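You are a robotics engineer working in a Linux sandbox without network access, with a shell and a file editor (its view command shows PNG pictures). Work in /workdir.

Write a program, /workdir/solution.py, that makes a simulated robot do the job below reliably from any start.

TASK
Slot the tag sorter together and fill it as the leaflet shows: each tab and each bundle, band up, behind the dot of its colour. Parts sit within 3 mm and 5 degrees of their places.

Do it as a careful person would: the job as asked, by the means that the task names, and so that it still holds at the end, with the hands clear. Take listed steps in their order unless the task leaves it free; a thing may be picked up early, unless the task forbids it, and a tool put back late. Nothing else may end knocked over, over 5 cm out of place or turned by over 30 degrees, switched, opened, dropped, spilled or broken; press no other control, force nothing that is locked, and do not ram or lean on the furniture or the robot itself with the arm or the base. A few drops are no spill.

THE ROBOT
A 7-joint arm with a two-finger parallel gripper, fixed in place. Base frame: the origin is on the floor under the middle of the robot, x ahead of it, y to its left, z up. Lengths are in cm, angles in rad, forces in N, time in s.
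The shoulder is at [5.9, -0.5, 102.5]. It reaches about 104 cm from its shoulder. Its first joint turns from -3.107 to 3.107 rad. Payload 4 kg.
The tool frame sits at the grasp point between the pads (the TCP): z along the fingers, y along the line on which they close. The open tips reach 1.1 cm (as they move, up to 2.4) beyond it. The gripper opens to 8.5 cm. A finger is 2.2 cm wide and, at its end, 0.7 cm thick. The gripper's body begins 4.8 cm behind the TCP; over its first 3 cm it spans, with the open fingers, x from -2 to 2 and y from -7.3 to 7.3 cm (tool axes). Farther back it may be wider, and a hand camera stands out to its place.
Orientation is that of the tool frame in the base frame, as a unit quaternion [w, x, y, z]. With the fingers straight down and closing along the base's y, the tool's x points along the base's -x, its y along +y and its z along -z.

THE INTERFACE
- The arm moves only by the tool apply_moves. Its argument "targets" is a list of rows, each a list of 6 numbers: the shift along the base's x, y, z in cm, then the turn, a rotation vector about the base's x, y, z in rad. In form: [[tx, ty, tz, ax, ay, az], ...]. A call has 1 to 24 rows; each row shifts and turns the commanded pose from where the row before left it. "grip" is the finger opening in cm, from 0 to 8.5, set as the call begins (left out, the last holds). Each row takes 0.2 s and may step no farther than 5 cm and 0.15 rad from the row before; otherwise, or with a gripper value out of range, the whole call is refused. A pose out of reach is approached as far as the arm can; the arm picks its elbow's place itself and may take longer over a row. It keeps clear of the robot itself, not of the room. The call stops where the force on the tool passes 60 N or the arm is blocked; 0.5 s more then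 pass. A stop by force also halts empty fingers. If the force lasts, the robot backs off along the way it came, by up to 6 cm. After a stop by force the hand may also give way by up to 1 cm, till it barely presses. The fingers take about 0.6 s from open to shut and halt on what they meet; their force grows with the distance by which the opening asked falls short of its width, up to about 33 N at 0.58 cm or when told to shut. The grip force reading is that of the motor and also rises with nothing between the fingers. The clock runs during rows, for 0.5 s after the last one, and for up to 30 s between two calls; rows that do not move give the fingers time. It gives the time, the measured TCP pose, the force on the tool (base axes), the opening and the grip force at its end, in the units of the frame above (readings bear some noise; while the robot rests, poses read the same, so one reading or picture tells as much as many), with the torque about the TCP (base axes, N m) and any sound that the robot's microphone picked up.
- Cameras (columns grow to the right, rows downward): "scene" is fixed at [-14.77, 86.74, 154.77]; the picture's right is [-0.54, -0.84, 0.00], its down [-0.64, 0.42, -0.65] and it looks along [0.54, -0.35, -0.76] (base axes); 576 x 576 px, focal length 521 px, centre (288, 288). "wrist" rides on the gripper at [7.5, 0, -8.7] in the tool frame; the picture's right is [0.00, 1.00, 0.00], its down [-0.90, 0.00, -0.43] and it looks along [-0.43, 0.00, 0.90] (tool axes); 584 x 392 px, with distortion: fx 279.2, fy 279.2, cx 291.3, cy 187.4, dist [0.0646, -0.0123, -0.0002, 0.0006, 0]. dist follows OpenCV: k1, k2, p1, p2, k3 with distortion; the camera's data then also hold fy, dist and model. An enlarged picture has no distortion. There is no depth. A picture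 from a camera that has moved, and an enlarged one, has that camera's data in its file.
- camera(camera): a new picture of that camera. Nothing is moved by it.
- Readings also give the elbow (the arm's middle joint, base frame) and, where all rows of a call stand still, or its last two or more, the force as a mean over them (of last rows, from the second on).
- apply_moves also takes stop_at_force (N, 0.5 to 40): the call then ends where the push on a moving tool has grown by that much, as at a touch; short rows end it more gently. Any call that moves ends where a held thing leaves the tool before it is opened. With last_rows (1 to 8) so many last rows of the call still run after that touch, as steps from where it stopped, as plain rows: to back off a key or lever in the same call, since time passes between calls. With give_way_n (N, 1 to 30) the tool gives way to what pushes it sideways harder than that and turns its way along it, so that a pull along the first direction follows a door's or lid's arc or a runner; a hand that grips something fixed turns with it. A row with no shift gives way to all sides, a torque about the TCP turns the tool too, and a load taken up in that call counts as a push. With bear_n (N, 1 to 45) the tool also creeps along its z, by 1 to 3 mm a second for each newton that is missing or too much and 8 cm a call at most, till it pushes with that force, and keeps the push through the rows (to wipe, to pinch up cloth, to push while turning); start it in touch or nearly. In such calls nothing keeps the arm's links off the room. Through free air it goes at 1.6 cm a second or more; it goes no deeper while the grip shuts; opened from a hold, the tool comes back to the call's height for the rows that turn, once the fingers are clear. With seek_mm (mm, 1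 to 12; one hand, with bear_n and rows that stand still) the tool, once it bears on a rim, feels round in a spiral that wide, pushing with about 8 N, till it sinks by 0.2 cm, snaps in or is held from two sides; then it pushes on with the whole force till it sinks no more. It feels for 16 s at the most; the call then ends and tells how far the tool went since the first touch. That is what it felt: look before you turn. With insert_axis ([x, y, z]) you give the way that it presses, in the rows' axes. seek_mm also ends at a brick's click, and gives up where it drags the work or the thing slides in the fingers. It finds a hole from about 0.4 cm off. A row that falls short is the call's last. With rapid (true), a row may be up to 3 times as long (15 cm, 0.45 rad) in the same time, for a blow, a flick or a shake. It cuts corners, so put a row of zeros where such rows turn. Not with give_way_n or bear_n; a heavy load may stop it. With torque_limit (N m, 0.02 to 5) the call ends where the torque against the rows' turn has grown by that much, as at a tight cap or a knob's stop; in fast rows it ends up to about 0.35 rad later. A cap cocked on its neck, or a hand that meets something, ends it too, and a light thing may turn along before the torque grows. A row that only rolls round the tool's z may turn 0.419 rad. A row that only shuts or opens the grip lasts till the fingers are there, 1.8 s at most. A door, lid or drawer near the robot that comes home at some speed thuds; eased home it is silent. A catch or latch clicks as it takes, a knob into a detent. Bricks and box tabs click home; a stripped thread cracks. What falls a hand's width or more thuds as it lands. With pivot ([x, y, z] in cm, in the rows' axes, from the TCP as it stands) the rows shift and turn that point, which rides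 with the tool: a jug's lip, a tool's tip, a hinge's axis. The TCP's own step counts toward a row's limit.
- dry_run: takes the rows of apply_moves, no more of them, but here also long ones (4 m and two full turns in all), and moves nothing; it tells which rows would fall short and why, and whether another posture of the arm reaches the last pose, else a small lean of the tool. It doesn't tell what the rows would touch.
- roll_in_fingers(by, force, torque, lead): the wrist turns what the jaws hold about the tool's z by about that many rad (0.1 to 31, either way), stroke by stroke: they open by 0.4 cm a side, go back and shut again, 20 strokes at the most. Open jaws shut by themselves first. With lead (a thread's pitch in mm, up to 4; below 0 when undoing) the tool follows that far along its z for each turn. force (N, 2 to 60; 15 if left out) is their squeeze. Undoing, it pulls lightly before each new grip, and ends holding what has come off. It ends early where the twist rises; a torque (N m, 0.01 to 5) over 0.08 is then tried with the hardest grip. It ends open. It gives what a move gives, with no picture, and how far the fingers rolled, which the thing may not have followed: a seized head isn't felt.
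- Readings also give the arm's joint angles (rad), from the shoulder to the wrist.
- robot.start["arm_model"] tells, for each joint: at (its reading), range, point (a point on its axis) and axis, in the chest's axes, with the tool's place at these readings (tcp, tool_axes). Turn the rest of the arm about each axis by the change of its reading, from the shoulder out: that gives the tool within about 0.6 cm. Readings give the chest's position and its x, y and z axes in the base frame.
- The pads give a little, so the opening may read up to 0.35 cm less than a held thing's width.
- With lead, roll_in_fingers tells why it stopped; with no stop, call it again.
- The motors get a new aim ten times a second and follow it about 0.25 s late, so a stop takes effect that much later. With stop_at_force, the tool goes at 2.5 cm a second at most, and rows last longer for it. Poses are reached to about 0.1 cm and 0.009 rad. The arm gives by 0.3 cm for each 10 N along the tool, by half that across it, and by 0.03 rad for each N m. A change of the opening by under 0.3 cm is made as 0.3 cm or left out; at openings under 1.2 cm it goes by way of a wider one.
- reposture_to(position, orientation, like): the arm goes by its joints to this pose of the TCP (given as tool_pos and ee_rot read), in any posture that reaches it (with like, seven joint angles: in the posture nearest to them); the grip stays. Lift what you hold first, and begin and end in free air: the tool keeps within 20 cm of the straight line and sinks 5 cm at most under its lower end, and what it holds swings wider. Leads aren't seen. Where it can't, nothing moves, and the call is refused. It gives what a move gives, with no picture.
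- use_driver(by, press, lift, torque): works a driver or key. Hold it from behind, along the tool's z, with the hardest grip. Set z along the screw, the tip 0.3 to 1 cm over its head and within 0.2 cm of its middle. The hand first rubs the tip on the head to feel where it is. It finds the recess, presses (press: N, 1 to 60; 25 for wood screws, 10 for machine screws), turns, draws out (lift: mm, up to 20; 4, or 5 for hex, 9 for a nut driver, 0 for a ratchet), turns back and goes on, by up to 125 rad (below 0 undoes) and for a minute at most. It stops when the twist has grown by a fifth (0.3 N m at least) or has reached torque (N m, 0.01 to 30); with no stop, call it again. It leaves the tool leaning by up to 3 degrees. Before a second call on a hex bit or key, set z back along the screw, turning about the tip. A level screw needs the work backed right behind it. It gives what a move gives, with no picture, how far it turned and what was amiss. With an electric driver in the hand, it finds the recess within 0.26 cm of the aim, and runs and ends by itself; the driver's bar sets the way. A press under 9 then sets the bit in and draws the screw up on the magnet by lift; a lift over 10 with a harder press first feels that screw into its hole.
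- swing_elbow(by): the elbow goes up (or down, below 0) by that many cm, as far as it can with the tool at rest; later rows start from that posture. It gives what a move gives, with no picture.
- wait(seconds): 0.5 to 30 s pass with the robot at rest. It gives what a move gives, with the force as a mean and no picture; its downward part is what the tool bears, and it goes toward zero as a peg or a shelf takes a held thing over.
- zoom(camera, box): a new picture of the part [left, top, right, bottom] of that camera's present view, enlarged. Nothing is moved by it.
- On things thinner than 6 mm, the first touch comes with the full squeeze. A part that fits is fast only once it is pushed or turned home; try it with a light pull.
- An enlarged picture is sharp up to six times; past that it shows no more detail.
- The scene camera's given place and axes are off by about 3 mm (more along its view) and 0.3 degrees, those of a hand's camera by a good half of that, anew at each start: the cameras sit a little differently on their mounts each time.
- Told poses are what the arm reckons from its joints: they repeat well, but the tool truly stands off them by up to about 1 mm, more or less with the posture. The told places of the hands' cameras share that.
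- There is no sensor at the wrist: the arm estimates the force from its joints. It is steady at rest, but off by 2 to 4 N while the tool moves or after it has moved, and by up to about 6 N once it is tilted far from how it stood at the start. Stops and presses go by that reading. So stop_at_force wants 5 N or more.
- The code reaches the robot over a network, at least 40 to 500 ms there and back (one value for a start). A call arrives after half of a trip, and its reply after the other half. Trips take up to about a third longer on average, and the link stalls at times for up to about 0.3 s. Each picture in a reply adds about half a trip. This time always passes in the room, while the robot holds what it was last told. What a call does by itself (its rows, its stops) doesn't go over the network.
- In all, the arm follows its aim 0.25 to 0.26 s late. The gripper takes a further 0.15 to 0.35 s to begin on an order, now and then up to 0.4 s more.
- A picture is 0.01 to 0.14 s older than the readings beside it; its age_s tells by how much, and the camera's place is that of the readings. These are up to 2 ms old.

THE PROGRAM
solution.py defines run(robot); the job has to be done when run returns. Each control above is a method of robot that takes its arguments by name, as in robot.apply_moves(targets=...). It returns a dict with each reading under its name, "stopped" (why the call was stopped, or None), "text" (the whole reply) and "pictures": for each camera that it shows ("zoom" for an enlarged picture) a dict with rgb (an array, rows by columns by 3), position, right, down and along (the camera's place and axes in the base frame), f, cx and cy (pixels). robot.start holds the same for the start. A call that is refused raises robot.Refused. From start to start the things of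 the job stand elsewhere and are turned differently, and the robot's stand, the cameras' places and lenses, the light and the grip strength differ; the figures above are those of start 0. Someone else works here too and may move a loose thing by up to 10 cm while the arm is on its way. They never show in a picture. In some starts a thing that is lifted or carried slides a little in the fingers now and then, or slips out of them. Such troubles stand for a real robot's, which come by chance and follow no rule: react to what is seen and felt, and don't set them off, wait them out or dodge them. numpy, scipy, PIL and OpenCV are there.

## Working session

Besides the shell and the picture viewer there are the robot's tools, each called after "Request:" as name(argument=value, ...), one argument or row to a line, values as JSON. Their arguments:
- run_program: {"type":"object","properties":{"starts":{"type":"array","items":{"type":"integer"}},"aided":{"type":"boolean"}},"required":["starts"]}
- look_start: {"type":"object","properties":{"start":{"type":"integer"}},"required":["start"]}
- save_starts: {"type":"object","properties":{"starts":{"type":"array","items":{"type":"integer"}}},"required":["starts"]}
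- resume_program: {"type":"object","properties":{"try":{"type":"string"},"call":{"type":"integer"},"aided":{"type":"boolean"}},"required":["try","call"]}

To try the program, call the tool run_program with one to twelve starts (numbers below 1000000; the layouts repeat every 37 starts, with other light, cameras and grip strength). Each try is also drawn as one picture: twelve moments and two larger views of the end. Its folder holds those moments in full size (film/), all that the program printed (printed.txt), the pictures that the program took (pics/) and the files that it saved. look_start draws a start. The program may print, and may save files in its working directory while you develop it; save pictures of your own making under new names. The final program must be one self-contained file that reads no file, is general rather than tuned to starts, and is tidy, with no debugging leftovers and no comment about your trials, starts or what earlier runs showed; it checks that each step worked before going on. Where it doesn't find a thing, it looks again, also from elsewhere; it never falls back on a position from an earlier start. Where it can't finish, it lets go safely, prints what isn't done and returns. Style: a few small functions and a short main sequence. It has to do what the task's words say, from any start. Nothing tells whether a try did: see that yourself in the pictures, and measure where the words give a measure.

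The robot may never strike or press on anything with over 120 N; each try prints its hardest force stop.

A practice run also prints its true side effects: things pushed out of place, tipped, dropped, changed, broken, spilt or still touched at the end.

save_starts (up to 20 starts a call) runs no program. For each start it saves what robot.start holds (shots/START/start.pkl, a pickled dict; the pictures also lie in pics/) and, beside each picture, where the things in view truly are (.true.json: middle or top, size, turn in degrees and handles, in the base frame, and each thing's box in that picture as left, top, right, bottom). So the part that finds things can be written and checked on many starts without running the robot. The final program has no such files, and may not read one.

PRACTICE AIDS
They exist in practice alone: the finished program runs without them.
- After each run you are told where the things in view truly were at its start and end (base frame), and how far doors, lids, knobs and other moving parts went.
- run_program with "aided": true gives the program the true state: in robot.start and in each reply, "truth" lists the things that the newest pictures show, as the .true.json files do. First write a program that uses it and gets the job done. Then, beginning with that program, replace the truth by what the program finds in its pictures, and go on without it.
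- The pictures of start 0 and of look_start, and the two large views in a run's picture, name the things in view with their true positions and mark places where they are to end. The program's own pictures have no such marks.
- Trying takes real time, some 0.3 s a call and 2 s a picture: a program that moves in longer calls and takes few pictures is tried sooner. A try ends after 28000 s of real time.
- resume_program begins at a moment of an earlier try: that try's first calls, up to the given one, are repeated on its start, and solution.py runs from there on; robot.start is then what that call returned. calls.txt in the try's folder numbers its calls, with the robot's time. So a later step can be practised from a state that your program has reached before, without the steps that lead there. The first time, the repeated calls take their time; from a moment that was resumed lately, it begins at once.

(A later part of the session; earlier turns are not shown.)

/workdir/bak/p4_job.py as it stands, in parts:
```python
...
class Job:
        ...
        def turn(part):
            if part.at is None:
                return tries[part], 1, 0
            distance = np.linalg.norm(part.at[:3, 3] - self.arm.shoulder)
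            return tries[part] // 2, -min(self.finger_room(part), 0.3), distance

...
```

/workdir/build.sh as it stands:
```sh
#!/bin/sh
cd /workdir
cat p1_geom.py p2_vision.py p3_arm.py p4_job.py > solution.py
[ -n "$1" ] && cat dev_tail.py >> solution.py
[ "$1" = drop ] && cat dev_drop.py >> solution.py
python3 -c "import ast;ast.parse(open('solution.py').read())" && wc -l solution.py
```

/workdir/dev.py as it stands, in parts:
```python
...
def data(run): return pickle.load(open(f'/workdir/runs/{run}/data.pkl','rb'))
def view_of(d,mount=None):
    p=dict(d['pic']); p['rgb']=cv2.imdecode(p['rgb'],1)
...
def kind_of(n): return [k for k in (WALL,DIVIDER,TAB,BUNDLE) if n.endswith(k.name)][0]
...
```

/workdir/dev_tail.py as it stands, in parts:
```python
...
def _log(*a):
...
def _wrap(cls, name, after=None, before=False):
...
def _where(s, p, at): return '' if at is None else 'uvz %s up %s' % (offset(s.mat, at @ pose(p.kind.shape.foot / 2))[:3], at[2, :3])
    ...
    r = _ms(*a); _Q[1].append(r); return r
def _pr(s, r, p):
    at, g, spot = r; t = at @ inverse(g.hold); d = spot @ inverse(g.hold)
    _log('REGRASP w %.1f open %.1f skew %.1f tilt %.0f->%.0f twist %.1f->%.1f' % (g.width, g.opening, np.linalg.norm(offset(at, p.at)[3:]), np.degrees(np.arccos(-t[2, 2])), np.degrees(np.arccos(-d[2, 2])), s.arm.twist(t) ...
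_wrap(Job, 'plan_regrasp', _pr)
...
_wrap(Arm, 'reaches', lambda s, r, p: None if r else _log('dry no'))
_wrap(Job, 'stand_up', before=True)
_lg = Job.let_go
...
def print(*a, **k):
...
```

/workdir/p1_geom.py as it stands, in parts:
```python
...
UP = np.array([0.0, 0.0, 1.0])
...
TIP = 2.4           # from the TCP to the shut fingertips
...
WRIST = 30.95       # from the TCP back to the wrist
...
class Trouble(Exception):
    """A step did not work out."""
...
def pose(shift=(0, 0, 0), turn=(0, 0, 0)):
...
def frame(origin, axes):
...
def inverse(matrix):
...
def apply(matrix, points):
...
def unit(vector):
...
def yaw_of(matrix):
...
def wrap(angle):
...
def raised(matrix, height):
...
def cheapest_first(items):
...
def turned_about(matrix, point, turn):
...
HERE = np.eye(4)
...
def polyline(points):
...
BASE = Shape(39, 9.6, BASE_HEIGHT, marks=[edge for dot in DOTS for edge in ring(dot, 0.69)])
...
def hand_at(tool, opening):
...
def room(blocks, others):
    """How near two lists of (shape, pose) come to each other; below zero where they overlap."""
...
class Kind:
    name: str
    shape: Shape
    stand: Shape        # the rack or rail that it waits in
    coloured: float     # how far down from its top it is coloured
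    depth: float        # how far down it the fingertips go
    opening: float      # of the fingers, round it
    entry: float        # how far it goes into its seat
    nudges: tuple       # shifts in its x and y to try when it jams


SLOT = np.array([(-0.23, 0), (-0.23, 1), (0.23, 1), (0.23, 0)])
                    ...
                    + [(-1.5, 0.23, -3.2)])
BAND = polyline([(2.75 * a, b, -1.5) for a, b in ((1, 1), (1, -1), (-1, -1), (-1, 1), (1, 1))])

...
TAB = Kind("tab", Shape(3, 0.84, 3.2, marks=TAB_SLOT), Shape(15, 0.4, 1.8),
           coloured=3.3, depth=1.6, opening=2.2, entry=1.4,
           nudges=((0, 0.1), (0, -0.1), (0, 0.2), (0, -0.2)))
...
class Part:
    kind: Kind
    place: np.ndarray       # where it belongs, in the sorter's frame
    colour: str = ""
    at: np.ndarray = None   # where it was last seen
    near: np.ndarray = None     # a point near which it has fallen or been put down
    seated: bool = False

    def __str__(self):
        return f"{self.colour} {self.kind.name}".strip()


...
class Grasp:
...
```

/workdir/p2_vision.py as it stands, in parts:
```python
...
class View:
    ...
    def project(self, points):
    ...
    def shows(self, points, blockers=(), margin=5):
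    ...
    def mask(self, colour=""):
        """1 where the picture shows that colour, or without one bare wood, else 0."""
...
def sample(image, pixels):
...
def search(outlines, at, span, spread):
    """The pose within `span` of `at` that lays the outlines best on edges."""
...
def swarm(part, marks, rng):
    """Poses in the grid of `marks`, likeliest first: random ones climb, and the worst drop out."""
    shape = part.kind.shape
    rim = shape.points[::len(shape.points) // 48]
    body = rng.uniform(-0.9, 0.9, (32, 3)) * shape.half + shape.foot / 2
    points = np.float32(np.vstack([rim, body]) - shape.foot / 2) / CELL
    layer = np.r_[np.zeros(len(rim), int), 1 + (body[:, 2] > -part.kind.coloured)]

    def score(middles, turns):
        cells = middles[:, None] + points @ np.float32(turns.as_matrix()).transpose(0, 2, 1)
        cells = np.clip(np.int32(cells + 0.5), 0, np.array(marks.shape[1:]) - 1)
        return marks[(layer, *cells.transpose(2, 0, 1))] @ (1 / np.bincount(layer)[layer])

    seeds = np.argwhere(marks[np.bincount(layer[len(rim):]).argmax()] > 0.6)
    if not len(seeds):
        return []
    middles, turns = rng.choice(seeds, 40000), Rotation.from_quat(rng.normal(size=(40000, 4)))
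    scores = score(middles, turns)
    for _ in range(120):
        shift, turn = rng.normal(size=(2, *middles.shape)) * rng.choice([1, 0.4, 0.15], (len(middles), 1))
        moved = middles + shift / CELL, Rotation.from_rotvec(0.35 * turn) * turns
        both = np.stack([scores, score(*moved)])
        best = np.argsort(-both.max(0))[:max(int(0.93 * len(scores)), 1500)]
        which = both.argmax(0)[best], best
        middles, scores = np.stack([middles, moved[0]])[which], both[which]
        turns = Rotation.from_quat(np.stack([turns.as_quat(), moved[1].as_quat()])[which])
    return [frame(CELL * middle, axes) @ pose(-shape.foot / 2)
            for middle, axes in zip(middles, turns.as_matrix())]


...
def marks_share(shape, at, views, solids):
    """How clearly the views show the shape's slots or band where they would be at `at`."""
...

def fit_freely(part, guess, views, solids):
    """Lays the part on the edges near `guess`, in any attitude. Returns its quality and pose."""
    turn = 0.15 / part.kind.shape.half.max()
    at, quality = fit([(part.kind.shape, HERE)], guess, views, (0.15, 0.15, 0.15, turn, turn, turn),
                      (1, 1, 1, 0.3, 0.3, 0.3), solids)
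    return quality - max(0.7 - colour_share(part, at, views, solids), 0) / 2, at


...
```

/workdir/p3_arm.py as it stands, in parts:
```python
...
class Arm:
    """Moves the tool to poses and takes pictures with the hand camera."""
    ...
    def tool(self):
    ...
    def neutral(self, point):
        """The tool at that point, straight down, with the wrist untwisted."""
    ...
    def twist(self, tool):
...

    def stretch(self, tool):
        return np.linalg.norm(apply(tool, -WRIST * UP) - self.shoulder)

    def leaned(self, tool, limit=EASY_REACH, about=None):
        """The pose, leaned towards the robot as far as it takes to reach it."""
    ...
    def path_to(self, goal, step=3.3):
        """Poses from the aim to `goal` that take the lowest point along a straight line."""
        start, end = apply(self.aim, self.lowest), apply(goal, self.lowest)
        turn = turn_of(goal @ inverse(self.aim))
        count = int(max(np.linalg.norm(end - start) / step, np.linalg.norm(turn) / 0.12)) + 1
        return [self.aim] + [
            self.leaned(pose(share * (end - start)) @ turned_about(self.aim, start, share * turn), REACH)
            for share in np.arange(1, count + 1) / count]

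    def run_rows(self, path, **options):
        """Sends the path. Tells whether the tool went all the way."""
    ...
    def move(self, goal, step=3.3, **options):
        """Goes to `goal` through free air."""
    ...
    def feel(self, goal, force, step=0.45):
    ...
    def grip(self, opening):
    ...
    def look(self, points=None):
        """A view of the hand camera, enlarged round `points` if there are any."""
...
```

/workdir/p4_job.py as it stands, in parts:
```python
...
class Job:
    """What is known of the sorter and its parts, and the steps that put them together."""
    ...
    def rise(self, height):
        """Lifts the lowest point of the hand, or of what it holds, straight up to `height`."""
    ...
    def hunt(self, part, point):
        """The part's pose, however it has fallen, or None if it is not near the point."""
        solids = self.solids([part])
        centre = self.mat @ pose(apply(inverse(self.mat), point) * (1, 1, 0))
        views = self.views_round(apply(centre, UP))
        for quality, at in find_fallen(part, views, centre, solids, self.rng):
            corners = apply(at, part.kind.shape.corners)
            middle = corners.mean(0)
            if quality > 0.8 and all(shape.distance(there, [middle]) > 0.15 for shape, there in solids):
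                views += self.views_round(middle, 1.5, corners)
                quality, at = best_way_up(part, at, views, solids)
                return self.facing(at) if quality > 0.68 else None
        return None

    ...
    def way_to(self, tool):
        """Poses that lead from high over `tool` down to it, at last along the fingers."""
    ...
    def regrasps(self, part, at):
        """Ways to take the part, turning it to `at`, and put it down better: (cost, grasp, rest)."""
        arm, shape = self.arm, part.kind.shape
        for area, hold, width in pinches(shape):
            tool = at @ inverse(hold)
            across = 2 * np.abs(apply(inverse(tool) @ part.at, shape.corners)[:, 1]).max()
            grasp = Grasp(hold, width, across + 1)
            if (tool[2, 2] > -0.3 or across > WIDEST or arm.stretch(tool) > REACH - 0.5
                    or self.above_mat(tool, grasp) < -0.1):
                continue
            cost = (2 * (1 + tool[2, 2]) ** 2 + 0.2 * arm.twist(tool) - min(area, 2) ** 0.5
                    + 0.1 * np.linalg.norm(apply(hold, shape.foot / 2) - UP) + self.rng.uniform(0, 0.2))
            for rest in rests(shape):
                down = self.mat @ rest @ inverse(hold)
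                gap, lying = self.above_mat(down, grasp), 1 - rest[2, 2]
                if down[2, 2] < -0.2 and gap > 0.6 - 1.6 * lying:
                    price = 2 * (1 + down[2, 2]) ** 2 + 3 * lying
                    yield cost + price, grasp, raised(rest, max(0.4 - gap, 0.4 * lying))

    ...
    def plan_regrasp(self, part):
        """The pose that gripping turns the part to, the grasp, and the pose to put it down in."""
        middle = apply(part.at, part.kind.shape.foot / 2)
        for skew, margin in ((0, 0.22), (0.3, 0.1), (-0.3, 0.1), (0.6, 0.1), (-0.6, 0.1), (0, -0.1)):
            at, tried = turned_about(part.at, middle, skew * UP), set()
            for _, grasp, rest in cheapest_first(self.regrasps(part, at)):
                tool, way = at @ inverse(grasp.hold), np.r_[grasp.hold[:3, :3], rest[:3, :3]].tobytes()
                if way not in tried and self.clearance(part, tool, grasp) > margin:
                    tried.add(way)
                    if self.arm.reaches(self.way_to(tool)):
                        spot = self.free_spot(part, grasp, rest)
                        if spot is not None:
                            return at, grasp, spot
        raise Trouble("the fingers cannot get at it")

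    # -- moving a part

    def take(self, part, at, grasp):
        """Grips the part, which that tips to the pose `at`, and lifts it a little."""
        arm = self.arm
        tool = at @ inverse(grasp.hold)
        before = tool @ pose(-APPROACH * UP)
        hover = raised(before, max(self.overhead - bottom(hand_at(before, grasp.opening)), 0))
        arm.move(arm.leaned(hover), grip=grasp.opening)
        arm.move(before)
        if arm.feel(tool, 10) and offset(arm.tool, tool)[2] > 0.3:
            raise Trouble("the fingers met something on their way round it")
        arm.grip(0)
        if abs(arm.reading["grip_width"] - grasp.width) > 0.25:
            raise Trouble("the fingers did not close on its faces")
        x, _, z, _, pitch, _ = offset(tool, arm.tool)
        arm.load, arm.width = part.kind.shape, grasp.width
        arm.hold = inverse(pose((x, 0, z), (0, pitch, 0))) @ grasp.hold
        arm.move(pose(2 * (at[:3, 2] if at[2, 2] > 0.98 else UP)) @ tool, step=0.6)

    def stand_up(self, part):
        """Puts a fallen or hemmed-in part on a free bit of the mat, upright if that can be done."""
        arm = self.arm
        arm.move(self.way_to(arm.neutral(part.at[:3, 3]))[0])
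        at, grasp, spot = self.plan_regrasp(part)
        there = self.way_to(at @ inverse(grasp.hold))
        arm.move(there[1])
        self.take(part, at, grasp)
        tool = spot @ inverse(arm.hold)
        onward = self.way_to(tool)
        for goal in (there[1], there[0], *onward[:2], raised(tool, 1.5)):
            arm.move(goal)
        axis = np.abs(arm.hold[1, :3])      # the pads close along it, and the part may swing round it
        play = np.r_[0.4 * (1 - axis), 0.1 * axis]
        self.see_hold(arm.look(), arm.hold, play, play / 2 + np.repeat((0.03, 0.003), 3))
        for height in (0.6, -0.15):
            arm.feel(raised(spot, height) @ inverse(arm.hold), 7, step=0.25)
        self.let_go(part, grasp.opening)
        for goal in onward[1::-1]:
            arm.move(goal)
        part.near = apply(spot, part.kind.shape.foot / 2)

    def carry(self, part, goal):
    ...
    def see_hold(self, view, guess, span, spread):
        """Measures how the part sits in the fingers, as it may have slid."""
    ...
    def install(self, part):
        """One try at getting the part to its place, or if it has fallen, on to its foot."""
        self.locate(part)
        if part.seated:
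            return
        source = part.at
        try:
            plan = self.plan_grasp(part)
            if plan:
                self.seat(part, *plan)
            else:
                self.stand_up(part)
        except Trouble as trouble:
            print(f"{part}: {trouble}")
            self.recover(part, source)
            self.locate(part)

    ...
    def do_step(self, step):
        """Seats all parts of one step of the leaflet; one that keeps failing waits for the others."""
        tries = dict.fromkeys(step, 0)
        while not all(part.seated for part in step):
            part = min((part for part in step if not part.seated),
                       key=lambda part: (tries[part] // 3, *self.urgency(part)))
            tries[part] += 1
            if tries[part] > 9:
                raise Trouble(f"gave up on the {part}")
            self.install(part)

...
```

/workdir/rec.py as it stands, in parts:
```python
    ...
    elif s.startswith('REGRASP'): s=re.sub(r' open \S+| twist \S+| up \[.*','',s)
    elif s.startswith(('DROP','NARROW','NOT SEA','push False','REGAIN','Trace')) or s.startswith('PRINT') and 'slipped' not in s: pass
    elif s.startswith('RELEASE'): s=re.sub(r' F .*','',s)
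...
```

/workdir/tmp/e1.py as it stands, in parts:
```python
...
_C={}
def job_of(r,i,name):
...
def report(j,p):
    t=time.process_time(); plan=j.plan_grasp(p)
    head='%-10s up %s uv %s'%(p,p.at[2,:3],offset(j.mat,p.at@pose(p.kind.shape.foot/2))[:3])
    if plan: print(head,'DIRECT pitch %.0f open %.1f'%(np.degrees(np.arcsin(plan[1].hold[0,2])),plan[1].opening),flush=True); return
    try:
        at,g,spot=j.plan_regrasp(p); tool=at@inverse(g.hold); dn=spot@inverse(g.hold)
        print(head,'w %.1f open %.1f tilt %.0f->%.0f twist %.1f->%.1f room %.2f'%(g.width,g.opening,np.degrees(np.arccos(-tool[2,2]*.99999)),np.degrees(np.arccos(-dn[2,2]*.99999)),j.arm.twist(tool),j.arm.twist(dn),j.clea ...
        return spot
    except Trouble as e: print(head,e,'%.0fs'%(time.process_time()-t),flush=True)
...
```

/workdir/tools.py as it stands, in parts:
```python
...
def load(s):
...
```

```bash
cd /workdir && awk '($1>=95 && $1<=190)' runs/020_start26/log.txt | sed -E 's/ +/ /g; s/stopped in row [0-9]+: the force on the tool/STOP/' | cut -c1-150; python3 - <<'E'
import pickle,numpy as np
s=pickle.load(open('/workdir/shots/0/start.pkl','rb')); m=s['arm_model']; print(np.round(m['range'],2).tolist())
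E
```

```text
 99.6 fit track pic 17 [ 0.04 -0.01 -0. -0. 0. 0.13] q 0.98
 99.6 fit confirm pic 17 [ 0.03 -0.07 -0. 0.1 -0.01 -0.17] q 0.87
 99.6 INSTALL wall
 106.4 fit measure pic 19 [-0.04 0.01 0. -0.42 -0.03 0.12] q 0.92
 106.4 fit measure pic 19 [-0.01 0. 0.01 -0.35 -0.16 0.04] q 0.91
 115.5 took w 0.39 pitch 18 roll 3.2 truth long wall [-0.03 -0.08 0.15] 3
 122.5 fit see_hold pic 20 [ 0.03 0.03 1.06 0.02 -0.01 0.03] q 0.97
 122.5 hold truth long wall [-0.03 -0.08 -0.3 ] 0
 122.5 fit track pic 20 [-0.08 0.03 -0. -0. -0. -0.13] q 0.95
 124.5 trim [-0.02 -0.04 0.06 -0.04 -0.11 -0.12]
 126.5 rows ['push_home', 'feel'] STOP left [-0.34 0. 1.1 ] F [-1.1, -0.6, 0.7] w 0.39
 130.6 rows ['install', 'push_home'] None left [-0.17 -0.04 0.47] F [-2.6, -2.7, 7.4] w 0.39
 133.2 rows ['push_home', 'feel'] STOP left [-0.35 -0.03 1.1 ] F [-1.7, -0.1, 1.0] w 0.39
 133.2 push False [-0. -0.02 0.35 -0.08 0.11 0.1 ] truth long wall [-0.09 -0.13 -0.22] 0
 136.2 fit see_hold pic 21 [-0.03 -0.01 0.82 0.02 -0.17 -0.01] q 0.81
 136.2 hold truth long wall [-0.07 -0.02 -0.4 ] 0
 136.2 fit track pic 21 [ 0. 0.03 -0. -0. -0. 0.08] q 0.97
 139.6 trim [-0.1 0.03 0.07 0.29 0.18 -0.24]
 142.0 rows ['push_home', 'feel'] STOP left [-0.35 0.01 1.23] F [-1.9, 0.0, 0.7] w 0.39
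 146.1 rows ['install', 'push_home'] None left [-0.17 -0.04 0.47] F [-3.9, -2.7, 7.3] w 0.39
 148.7 rows ['push_home', 'feel'] STOP left [-0.36 -0.04 1.21] F [-2.4, -0.9, 0.7] w 0.39
 148.7 push False [-0.03 -0.04 0.46 0.14 0.02 0.15] truth long wall [-0.07 -0.09 -0.34] 0
 151.6 fit see_hold pic 22 [ 0. 0. 0.88 0.04 0.31 -0.04] q 0.91
 151.6 hold truth long wall [-0.06 -0.1 -0.55] 0
 151.6 fit track pic 22 [ 0. 0.03 -0. -0. -0. -0. ] q 0.96
 155.1 trim [ 0.05 0.01 -0.02 -0.3 0.24 -0.14]
 157.2 rows ['push_home', 'feel'] STOP left [-0.54 -0.03 1.68] F [-1.6, -0.6, 1.3] w 0.39
 162.8 rows ['push_home', 'feel'] STOP left [-0.42 -0.07 1.36] F [-1.0, -1.6, 2.1] w 0.39
 162.8 push False [-0.01 -0.07 0.62 0.19 0.34 0.01] truth long wall [-0.07 -0.13 -0.49] 0
 165.6 fit see_hold pic 23 [ 0.05 0. 0.5 0.02 -1.12 0.04] q 0.88
 165.6 hold truth long wall [-0.15 -0.03 -0.25] 1
 165.6 fit track pic 23 [-0.02 -0.01 -0. -0. -0. -0.02] q 0.95
 167.0 trim [-0.04 -0.03 0.1 0.1 0.19 0.04]
 169.2 rows ['push_home', 'feel'] STOP left [-0.51 0.09 1.43] F [-0.6, -1.5, 1.4] w 0.39
 175.1 rows ['push_home', 'feel'] STOP left [-0.34 0.06 1.02] F [-1.3, -0.5, -0.4] w 0.39
 175.1 push True [ 0.02 0.06 0.28 0.18 -0.41 0.1 ] truth long wall [-0.15 -0.07 -0.15] 0
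 182.0 fit track pic 24 [ 0.05 0.06 -0. -0. 0. -0.11] q 0.89
 182.0 fit confirm pic 24 [-0.01 0.01 -0. -0. -0. 0.12] q 0.88
 182.0 INSTALL divider
 189.2 fit measure pic 26 [-0.02 0.02 0.14 -0.11 0.01 0.06] q 0.94
 189.2 fit measure pic 26 [ 0. 0. 0.01 -0.55 -0. -0. ] q 0.93
[[-3.05, 3.05], [-2.2, 2.2], [-3.05, 3.05], [0.03, 2.53], [-3.05, 3.05], [-2.04, 2.04], [-3.05, 3.05]]
```

```bash
cd /workdir && cat > tmp/e3.py <<'E'
__name__='x'; exec(open('tmp/e1.py').read())
j,p=job_of('020_start25',175,'blue bundle'); D=_C['020_start25']; a=j.arm; a.mount=D[175]['mount']
for i in list(range(136,148))+[175,176]:
    t=D[i]['tool']; w=apply(t,-WRIST*UP); print(i,'stretch %.0f'%a.stretch(t),'z in neutral',t[:3,2]@a.neutral(t[:3,3])[:3,:3],'twist %.1f'%a.twist(t),np.array(D[i]['q']),'elbow z',D[i]['elbow'][2])
E
python3 tmp/e3.py; awk '$2>=1355 && $2<=1364' runs/020_start25/calls.txt
```

```text
136 stretch 50 z in neutral [ 0.05 -0.39  0.92] twist 1.0 [-0.24  0.54 -0.34  1.68 -0.28  1.   -0.52] elbow z 138.69
137 stretch 29 z in neutral [ 0.47 -0.21  0.86] twist 1.1 [-0.56  0.29 -0.76  2.36 -0.74  0.16 -0.04] elbow z 142.89
138 stretch 40 z in neutral [ 0.24 -0.    0.97] twist 0.2 [ 0.1   0.28 -0.32  2.03  0.16  0.6  -0.15] elbow z 142.91
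139 stretch 30 z in neutral [0.47 0.21 0.86] twist 1.1 [ 0.54  0.21 -0.13  2.37  1.23  0.38 -0.41] elbow z 143.7
140 stretch 49 z in neutral [0.06 0.4  0.92] twist 1.0 [ 0.53  0.53 -0.33  1.7   0.64  1.12  0.21] elbow z 138.9
141 stretch 62 z in neutral [-0.25  0.    0.97] twist 0.3 [ 0.27  0.75 -0.2   1.15  0.13  1.5  -0.09] elbow z 133.2
142 stretch 47 z in neutral [ 0.03 -0.58  0.81] twist 1.0 [-0.49  0.54 -0.13  1.76 -0.57  1.15 -0.09] elbow z 138.51
143 stretch 24 z in neutral [ 0.54 -0.39  0.75] twist 1.1 [-1.19  0.41 -0.83  2.53 -1.52  0.36  1.12] elbow z 141.22
144 stretch 31 z in neutral [ 0.37 -0.    0.93] twist 0.4 [-0.21  0.1  -0.43  2.3   0.11  0.37 -0.09] elbow z 144.42
145 stretch 24 z in neutral [0.51 0.24 0.83] twist 0.8 [-0.01  0.17 -0.71  2.53  1.51  0.55 -1.27] elbow z 144.01
146 stretch 48 z in neutral [0.02 0.58 0.82] twist 1.0 [ 0.33  0.67 -0.76  1.75  0.94  1.45 -0.24] elbow z 135.91
147 stretch 64 z in neutral [-0.37  0.    0.93] twist 0.4 [-0.07  0.9  -0.67  1.02  0.41  1.73 -0.29] elbow z 129.11
175 stretch 39 z in neutral [0.38 0.1  0.92] twist 1.4 [ 0.59  0.32 -0.64  2.06  0.69  0.55  0.63] elbow z 142.6
176 stretch 38 z in neutral [ 0.25 -0.4   0.88] twist 2.0 [-0.44  1.79 -2.56  2.08  1.39  2.05  3.06] elbow z 93.72
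838 1355.4 s apply_moves
839 1356.6 s wait
840 1357.0 s zoom
841 1362.7 s apply_moves
842 1363.9 s wait
```

```bash
cd /workdir && cp p1_geom.py p2_vision.py p3_arm.py p4_job.py tmp/ && python3 - <<'E'
import re
def sub(f,a,b,n=1):
    s=open(f).read(); assert s.count(a)>=1,(f,a); open(f,'w').write(s.replace(a,b) if n==0 else s.replace(a,b,n))
sub('p1_geom.py','''BAND = polyline(''','''NUMBER = np.mgrid[-0.45:0.45:7j, -0.43:0.43:2j, -1.2:-0.4:7j].reshape(3, -1).T   # on a tab's faces
BAND = polyline(''')
sub('p1_geom.py','''    opening: float


@lru''','''    opening: float
    slack: float = 0    # how much wider it is if the pads fail to turn it square


@lru''')
sub('p2_vision.py','''def fit_freely(''','''def number_share(tab, at, views, solids):
    """How much of the patch where the tab, were it at `at`, bears its number is off its colour."""
    points, hits = apply(at, NUMBER), [0] * 20
    for view in views:
        seen = view.shows(points, [*solids, (TAB.shape, at)])
        hits += list(1 - sample(view.mask(tab.colour), view.project(points))[0][seen])
    return np.mean(hits)


def fit_freely(''')
sub('p2_vision.py','''    shape = part.kind.shape
    middle = pose(shape.foot / 2)
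    quarters = range(4) if abs(shape.length - shape.height) < 1 else (0, 2)
    flips = [middle @ pose(turn=(0, k * np.pi / 2, 0)) @ inverse(middle) for k in quarters]
    return max((fit_freely(part, guess @ flip, views, solids) for flip in flips),
               key=lambda found: found[0] + marks_share(shape, found[1], views, solids))
''','''    def likeness(found):
        quality, at = found
        number = number_share(part, at, views, solids) if part.kind is TAB else 0
        return quality + marks_share(part.kind.shape, at, views, solids) + number

    turns = np.arange(0, 4, 1 if part.kind is TAB else 2) * np.pi / 2
    flips = [turned_about(HERE, part.kind.shape.foot / 2, (0, turn, 0)) for turn in turns]
    return max((fit_freely(part, guess @ flip, views, solids) for flip in flips), key=likeness)
''')
sub('p3_arm.py','''    def stretch(self, tool):''','''    def heading(self, tool):
        """The tool's yaw, counted on from where the arm points."""
        azimuth = self.azimuth(tool[:3, 3])
        return azimuth + wrap(yaw_of(tool) - azimuth)

    def stretch(self, tool):''')
sub('p3_arm.py','''        count = int(max(np.linalg.norm(end''','''        if turn[2] * (self.heading(goal) - self.heading(self.aim)) < -4:
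            turn -= 2 * np.pi * unit(turn)      # the short way round would overwind the wrist
        count = int(max(np.linalg.norm(end''')
sub('p4_job.py','''        axis = np.abs(arm.hold[1, :3])      # the pads close along it, and the part may swing round it
        play = np.r_[0.4 * (1 - axis), 0.1 * axis]
        self.see_hold(arm.look(), arm.hold, play, play / 2 + np.repeat((0.03, 0.003), 3))
''','')
sub('p4_job.py','''grasp = Grasp(hold, width, across + 1)''','''grasp = Grasp(hold, width, across + 1, across - width)''')
sub('p4_job.py','''        if abs(arm.reading["grip_width"] - grasp.width) > 0.25:''','''        if not -0.25 < arm.reading["grip_width"] - grasp.width < 0.25 + grasp.slack:''')
sub('p4_job.py','''            if quality > 0.8 and all(''','''            if quality > (0.7 if part.colour else 0.79) and all(''')
E
cat > tmp/e4.py <<'E'
exec(open('dev.py').read())
import re
for r in sys.argv[1:]:
  D=data(r); last=None
  for l in open(f'runs/{r}/log.txt'):
    m=re.search(r'HUNT (.* tab) at \[(.*?)\] pic (\d+) -> uvz \[(.*?)\]',l)
    if m and int(m[3])+1<len(D):
        i=int(m[3]); n=m[1]; key=(n,tuple(np.round(np.array(m[4].split(),float))))
        at=[at for k,at,se in D[i+1]['parts'] if k==n][0]
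        if key==last or at is None: continue
        last=key; V=[view_of(x) for x in D[i-11:i+1]]; part=Part(TAB,HERE,n.split()[0])
        solids=[(BASE,D[i]['sorter'])]+[(kind_of(k).shape,a) for k,a,se in D[i]['parts'] if a is not None and k!=n]
        print(r[-2:],i,n[:3],'up %.1f'%at[2,2],np.array([number_share(part,at@turned_about(HERE,TAB.shape.foot/2,(0,k*np.pi/2,0)),V,solids) for k in range(4)]),flush=True)
E
python3 tmp/e4.py 020_start23 020_start28 | paste - - 
```

```text
23 101 red up 1.0 [0.77 0.33 0.4  0.36]	23 137 blu up 0.8 [0.92 0.61 0.58 0.56]
23 151 gre up 1.0 [0.9  0.44 0.52 0.51]	23 165 yel up -0.6 [0.13 0.02 0.   0.01]
23 194 pur up 0.0 [0.   0.46 0.59 0.37]	23 206 blu up 1.0 [0.7  0.37 0.38 0.35]
23 220 pur up -0.0 [0.58 0.46 0.   0.36]	23 233 yel up -0.6 [0.15 0.02 0.   0.01]
23 270 pur up -0.0 [0.58 0.4  0.   0.34]	23 283 gre up 1.0 [0.91 0.45 0.48 0.48]
23 296 gre up 1.0 [0.79 0.34 0.45 0.24]	23 310 yel up -1.0 [0.3  0.14 0.14 0.2 ]
23 334 pur up 1.0 [0.53 0.56 0.35 0.49]	23 350 yel up -1.0 [0.29 0.18 0.18 0.18]
28 218 gre up -0.0 [0.9  0.23 0.05 0.24]	28 240 pur up -0.0 [0.54 0.4  0.   0.34]
28 264 pur up 0.0 [0.   0.39 0.57 0.32]	28 276 pur up 0.0 [0.   0.41 0.57 0.32]
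28 300 pur up -0.0 [0.52 0.4  0.   0.35]	28 314 red up -0.9 [0.8  0.19 0.13 0.19]
28 339 gre up -0.0 [0.88 0.2  0.01 0.16]	28 387 red up 0.0 [0.02 0.17 0.79 0.15]
28 400 pur up -0.0 [0.53 0.39 0.   0.35]	28 472 red up -1.0 [0.8  0.17 0.12 0.21]
28 485 gre up -0.0 [0.89 0.21 0.01 0.16]	28 557 red up -0.7 [0.85 0.18 0.01 0.13]
28 570 red up -0.0 [0.81 0.17 0.   0.14]	28 583 pur up 0.0 [0.   0.39 0.54 0.34]
28 595 pur up 0.0 [0.   0.39 0.53 0.34]	28 607 red up 1.0 [0.82 0.32 0.42 0.25]
28 621 gre up -0.0 [0.88 0.18 0.01 0.18]	28 645 gre up 0.0 [0.89 0.18 0.01 0.18]
28 693 pur up 0.0 [0.   0.4  0.55 0.35]	
```

```bash
cd /workdir && python3 - <<'E'
def sub(f,a,b,n=1):
    s=open(f).read(); assert s.count(a)>=1,(f,a); open(f,'w').write(s.replace(a,b,n))
sub('p1_geom.py','''NUMBER = np.mgrid[-0.45:0.45:7j, -0.43:0.43:2j, -1.2:-0.4:7j].reshape(3, -1).T   # on a tab's faces
''','''TAB_FACES = np.mgrid[-1.2:1.2:19j, -0.43:0.43:2j, -2.8:-0.4:19j].reshape(3, -1).T
''')
s=open('p2_vision.py').read(); a=s.index('def number_share'); b=s.index('def fit_freely')
open('p2_vision.py','w').write(s[:a]+'''def number_height(at, views, solids):
    """How high the ink lies on a tab's faces, were it at `at`: its number is near its top."""
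    points, heights = apply(at, TAB_FACES), [0] * 20
    for view in views:
        seen = view.shows(points, [*solids, (TAB.shape, at)])
        if seen.sum() > 150:
            light = sample(view.light, view.project(points[seen]))[0]
            inked = np.abs(light - np.median(light)) > 0.4
            heights += list(TAB_FACES[seen][inked, 2] + TAB.shape.height / 2)
    return np.mean(heights)


'''+s[b:])
sub('p2_vision.py','number_share(part, at, views, solids) if','number_height(at, views, solids) if')
sub('tmp/e4.py','number_share(part,at','number_height(at')
E
python3 tmp/e4.py 020_start23 020_start28 020_start24 | paste - - 
```

```text
23 101 red up 1.0 [ 0.3  -0.02 -0.3   0.02]	23 137 blu up 0.8 [ 0.44  0.03 -0.44 -0.03]
23 151 gre up 1.0 [ 0.31 -0.02 -0.31  0.02]	23 165 yel up -0.6 [ 0.51 -0.07 -0.51  0.07]
23 194 pur up 0.0 [-0.43  0.11  0.43 -0.11]	23 206 blu up 1.0 [ 0.38  0.04 -0.38 -0.04]
23 220 pur up -0.0 [ 0.44  0.11 -0.44 -0.11]	23 233 yel up -0.6 [ 0.52 -0.06 -0.52  0.06]
23 270 pur up -0.0 [ 0.48  0.11 -0.48 -0.11]	23 283 gre up 1.0 [ 0.37  0.02 -0.37 -0.02]
23 296 gre up 1.0 [ 0.35 -0.03 -0.35  0.03]	23 310 yel up -1.0 [ 0.54  0.03 -0.54 -0.03]
23 334 pur up 1.0 [ 0.25 -0.06 -0.25  0.06]	23 350 yel up -1.0 [ 0.4  -0.05 -0.4   0.05]
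28 218 gre up -0.0 [ 0.5   0.04 -0.5  -0.04]	28 240 pur up -0.0 [ 0.47  0.09 -0.47 -0.09]
28 264 pur up 0.0 [-0.51  0.1   0.51 -0.1 ]	28 276 pur up 0.0 [-0.49  0.11  0.49 -0.11]
28 300 pur up -0.0 [ 0.46  0.07 -0.46 -0.07]	28 314 red up -0.9 [ 0.33 -0.03 -0.33  0.03]
28 339 gre up -0.0 [ 0.46  0.02 -0.46 -0.02]	28 387 red up 0.0 [-0.43 -0.01  0.43  0.01]
28 400 pur up -0.0 [ 0.48  0.06 -0.48 -0.06]	28 472 red up -1.0 [ 0.49  0.   -0.49 -0.  ]
28 485 gre up -0.0 [ 0.48  0.03 -0.48 -0.03]	28 557 red up -0.7 [ 0.49  0.   -0.49 -0.  ]
28 570 red up -0.0 [ 0.47 -0.01 -0.47  0.01]	28 583 pur up 0.0 [-0.48  0.08  0.48 -0.08]
28 595 pur up 0.0 [-0.45  0.07  0.45 -0.07]	28 607 red up 1.0 [ 0.35  0.03 -0.35 -0.03]
28 621 gre up -0.0 [ 0.48  0.   -0.48 -0.  ]	28 645 gre up 0.0 [ 0.48  0.   -0.48 -0.  ]
28 693 pur up 0.0 [-0.44  0.06  0.44 -0.06]	24 83 blu up -0.0 [ 0.31  0.28 -0.31 -0.28]
24 97 gre up 0.7 [ 0.44  0.01 -0.44 -0.01]	24 128 pur up -0.0 [ 0.48 -0.08 -0.48  0.08]
24 145 gre up 1.0 [ 0.39 -0.   -0.39  0.  ]	24 159 blu up -0.0 [ 0.27  0.2  -0.27 -0.2 ]
24 172 pur up -0.0 [ 0.45  0.07 -0.45 -0.07]	24 185 pur up 1.0 [ 0.24 -0.11 -0.24  0.11]
24 199 blu up 0.0 [ 0.42  0.   -0.42 -0.  ]	24 212 blu up 1.0 [ 0.31 -0.04 -0.31  0.04]
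```

```bash
cd /workdir && python3 - <<'E'
def sub(f,a,b,n=1):
    s=open(f).read(); assert s.count(a)>=1,(f,a); open(f,'w').write(s.replace(a,b,n))
sub('p1_geom.py','''    seated: bool = False
''','''    seated: bool = False
    stuck: bool = False     # the last try at standing it up has failed
''')
sub('p4_job.py','''(0.6, 0.1), (-0.6, 0.1), (0, -0.1)):''','''(0.6, 0.1), (-0.6, 0.1)):''')
sub('p4_job.py','''                            return at, grasp, spot
        raise Trouble("the fingers cannot get at it")
''','''                            return at, grasp, spot
        return None

    def slides(self, part, others):
        """Shifts that would take a fallen part into more open ground, as (cost, shift)."""
        shape = part.kind.shape
        for k, length in itertools.product(range(16), (3, 6)):
            shift = length * (self.mat @ pose(turn=k * np.pi / 8 * UP))[:3, 0]
            way = [pose(shift * share) @ part.at for share in (0.25, 0.5, 0.75, 1)]
            gaps = [room([(shape, at)], others) for at in way]
            x, y, _ = apply(inverse(self.mat) @ way[-1], shape.foot / 2)
            if min(gaps) > -0.15 and abs(x) < 38 and -13 < y < 16:
                yield self.rng.uniform(0, 0.6) - min(gaps[-1], 2.5) - length / 10, shift

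    def plan_drag(self, part):
        """Where to put the shut fingers on a fallen part, and the shift to draw it by."""
        arm, others = self.arm, self.solids([part]) + self.stands
        tips = apply(part.at, part.kind.shape.foot / 2) + part.kind.shape.thickness / 2 * UP
        for (_, shift), turn, lean in itertools.product(
                cheapest_first(self.slides(part, others)), (0, 0.8, -0.8, 1.57), (0, 0.3)):
            tool = arm.neutral(tips) @ pose(turn=(0, lean, 0)) @ pose(-TIP * UP, turn * UP)
            way = [arm.leaned(pose(shift * share) @ tool) for share in (0, 0.5, 1)]
            if all(room(hand_at(at, 0), others) > 0.2 for at in way):
                return way[0], way[-1]
        raise Trouble("the fingers cannot get at it")
''')
sub('p4_job.py','''    def stand_up(self, part):
        """Puts a fallen or hemmed-in part on a free bit of the mat, upright if that can be done."""
        arm = self.arm
        arm.move(self.way_to(arm.neutral(part.at[:3, 3]))[0])
        at, grasp, spot = self.plan_regrasp(part)
''','''    def drag(self, part, start, end):
        """Presses the shut fingers on a fallen part and draws it along."""
        arm = self.arm
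        arm.move(self.way_to(start)[1], grip=0)
        arm.move(raised(start, part.kind.shape.height / 2 + 1))
        arm.feel(raised(start, -0.5), 7, step=0.3)
        shift = pose((end - start)[:3, 3] + (arm.tool - start)[2, 3] * UP)
        arm.run_rows(arm.path_to(shift @ frame(start[:3, 3], end[:3, :3]), 0.26), bear_n=9)
        part.at = pose((end - start)[:3, 3]) @ part.at
        self.rise(self.overhead)
        arm.grip(part.kind.opening)

    def free(self, part):
        """One move towards having a fallen or hemmed-in part upright in the open."""
        self.arm.move(self.way_to(self.arm.neutral(part.at[:3, 3]))[0])
        plan = None if part.stuck else self.plan_regrasp(part)
        part.stuck = plan is not None
        if plan:
            self.stand_up(part, *plan)
        elif part.at[2, 2] < 0.98:
            self.drag(part, *self.plan_drag(part))
        else:
            raise Trouble("it is hemmed in")
        part.near, part.stuck = apply(part.at, part.kind.shape.foot / 2), False

    def stand_up(self, part, at, grasp, spot):
        """Takes the part and puts it down at `spot`."""
        arm = self.arm
''')
sub('p4_job.py','''        part.near = apply(spot, part.kind.shape.foot / 2)
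''','')
sub('p4_job.py','''                self.stand_up(part)
''','''                self.free(part)
''')
sub('p4_job.py','if tries[part] > 9:','if tries[part] > 12:')
sub('dev_tail.py','''def _pr(s, r, p):
''','''def _pr(s, r, p):
    if r is None: return _log('REGRASP none')
''')
sub('dev_tail.py','''_wrap(Job, 'stand_up', before=True)''','''_wrap(Job, 'stand_up', before=True); _wrap(Job, 'free')
_wrap(Job, 'drag', lambda s, r, p, a, b: _log('DRAG', p, 'tilt %.0f' % np.degrees(np.arccos(-a[2, 2] * .99999)), 'to', _where(s, p, p.at)))
_g = Arm.grip
def _grip(s, o):
    _g(s, o)
    if o == 0 and 'stand_up' in _stack: _log('GRIP', s.reading['grip_width'])
Arm.grip = _grip''')
sub('rec.py',"('DROP',","('DRAG','DROP',")
sub('tmp/e1.py','''        at,g,spot=j.plan_regrasp(p); ''','''        plan=None if os.environ.get('DRAG') else j.plan_regrasp(p)
        if plan is None:
            a,b=j.plan_drag(p); print(head,'DRAG',(b-a)[:3,3]@j.mat[:3,:3],'z',a[:3,2]@j.arm.neutral(a[:3,3])[:3,:3],'%.0fs'%(time.process_time()-t),flush=True); return
        at,g,spot=plan; ''')
E
DRAG=1 python3 tmp/e1.py 020_start26:70:divider "020_start28:218:green tab" "020_start28:240:purple tab" "020_start28:326:red tab" 020_start27:59:divider "020_start23:310:yellow tab"; python3 tmp/e1.py  "020_start28:218:green tab" "020_start28:240:purple tab" "020_start23:310:yellow tab"
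```

```text
divider    up [ 0.08  0.98 -0.2 ] uv [-24.12   1.83   1.11] DRAG [-2.09  5.17 -0.08] z [ 0.1 -0.   1. ] 0s
green tab  up [-0.01 -1.   -0.  ] uv [ 3.7  -7.21  0.44] the fingers cannot get at it 1s
purple tab up [ 0.   -1.   -0.01] uv [-0.56 -6.87  0.44] DRAG [-6. -0.  0.] z [-0.  0.  1.] 0s
red tab    up [ 0.   -0.53 -0.85] uv [ 8.34 -5.35  1.65] DRAG [ 2.77 -1.15  0.  ] z [0. 0. 1.] 0s
divider    up [ 0.   -1.   -0.01] uv [-23.4   -3.94   1.39] DRAG [-2.3  -5.54  0.  ] z [0. 0. 1.] 0s
yellow tab up [-0.01  0.01 -1.  ] uv [23.98 11.    1.69] DRAG [-5.54  2.3   0.  ] z [-0.  0.  1.] 0s
green tab  up [-0.01 -1.   -0.  ] uv [ 3.7  -7.21  0.44] the fingers cannot get at it 15s
purple tab up [ 0.   -1.   -0.01] uv [-0.56 -6.87  0.44] w 3.2 open 5.3 tilt 1->0 twist 0.2->0.9 room 0.14 LYING [-33.52 -11.08] 8s
yellow tab up [-0.01  0.01 -1.  ] uv [23.98 11.    1.69] DRAG [-5.54  2.3   0.  ] z [-0.  0.  1.] 6s
```

```bash
cd /workdir && python3 - <<'E'
def sub(f,a,b,n=1):
    s=open(f).read(); assert s.count(a)>=1,(f,a); open(f,'w').write(s.replace(a,b,n))
sub('p4_job.py','''        shift = pose((end - start)[:3, 3] + (arm.tool - start)[2, 3] * UP)
        arm.run_rows(arm.path_to(shift @ frame(start[:3, 3], end[:3, :3]), 0.26), bear_n=9)
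''','''        arm.run_rows(arm.path_to(raised(end, (arm.tool - start)[2, 3]), 0.27), bear_n=9)
''')
open('dev_drop.py','a').write('''_forced = set(); _free = Job.free; _r2 = np.random.default_rng(1)
def _f(self, part):
    if part not in _forced and part.at[2, 2] < 0.98 and _r2.random() < _FORCE: part.stuck = True
    _forced.add(part); _free(self, part)
Job.free = _f; _FORCE = 0.5
''')
E
./build.sh drop
```

```text
1631 solution.py
```

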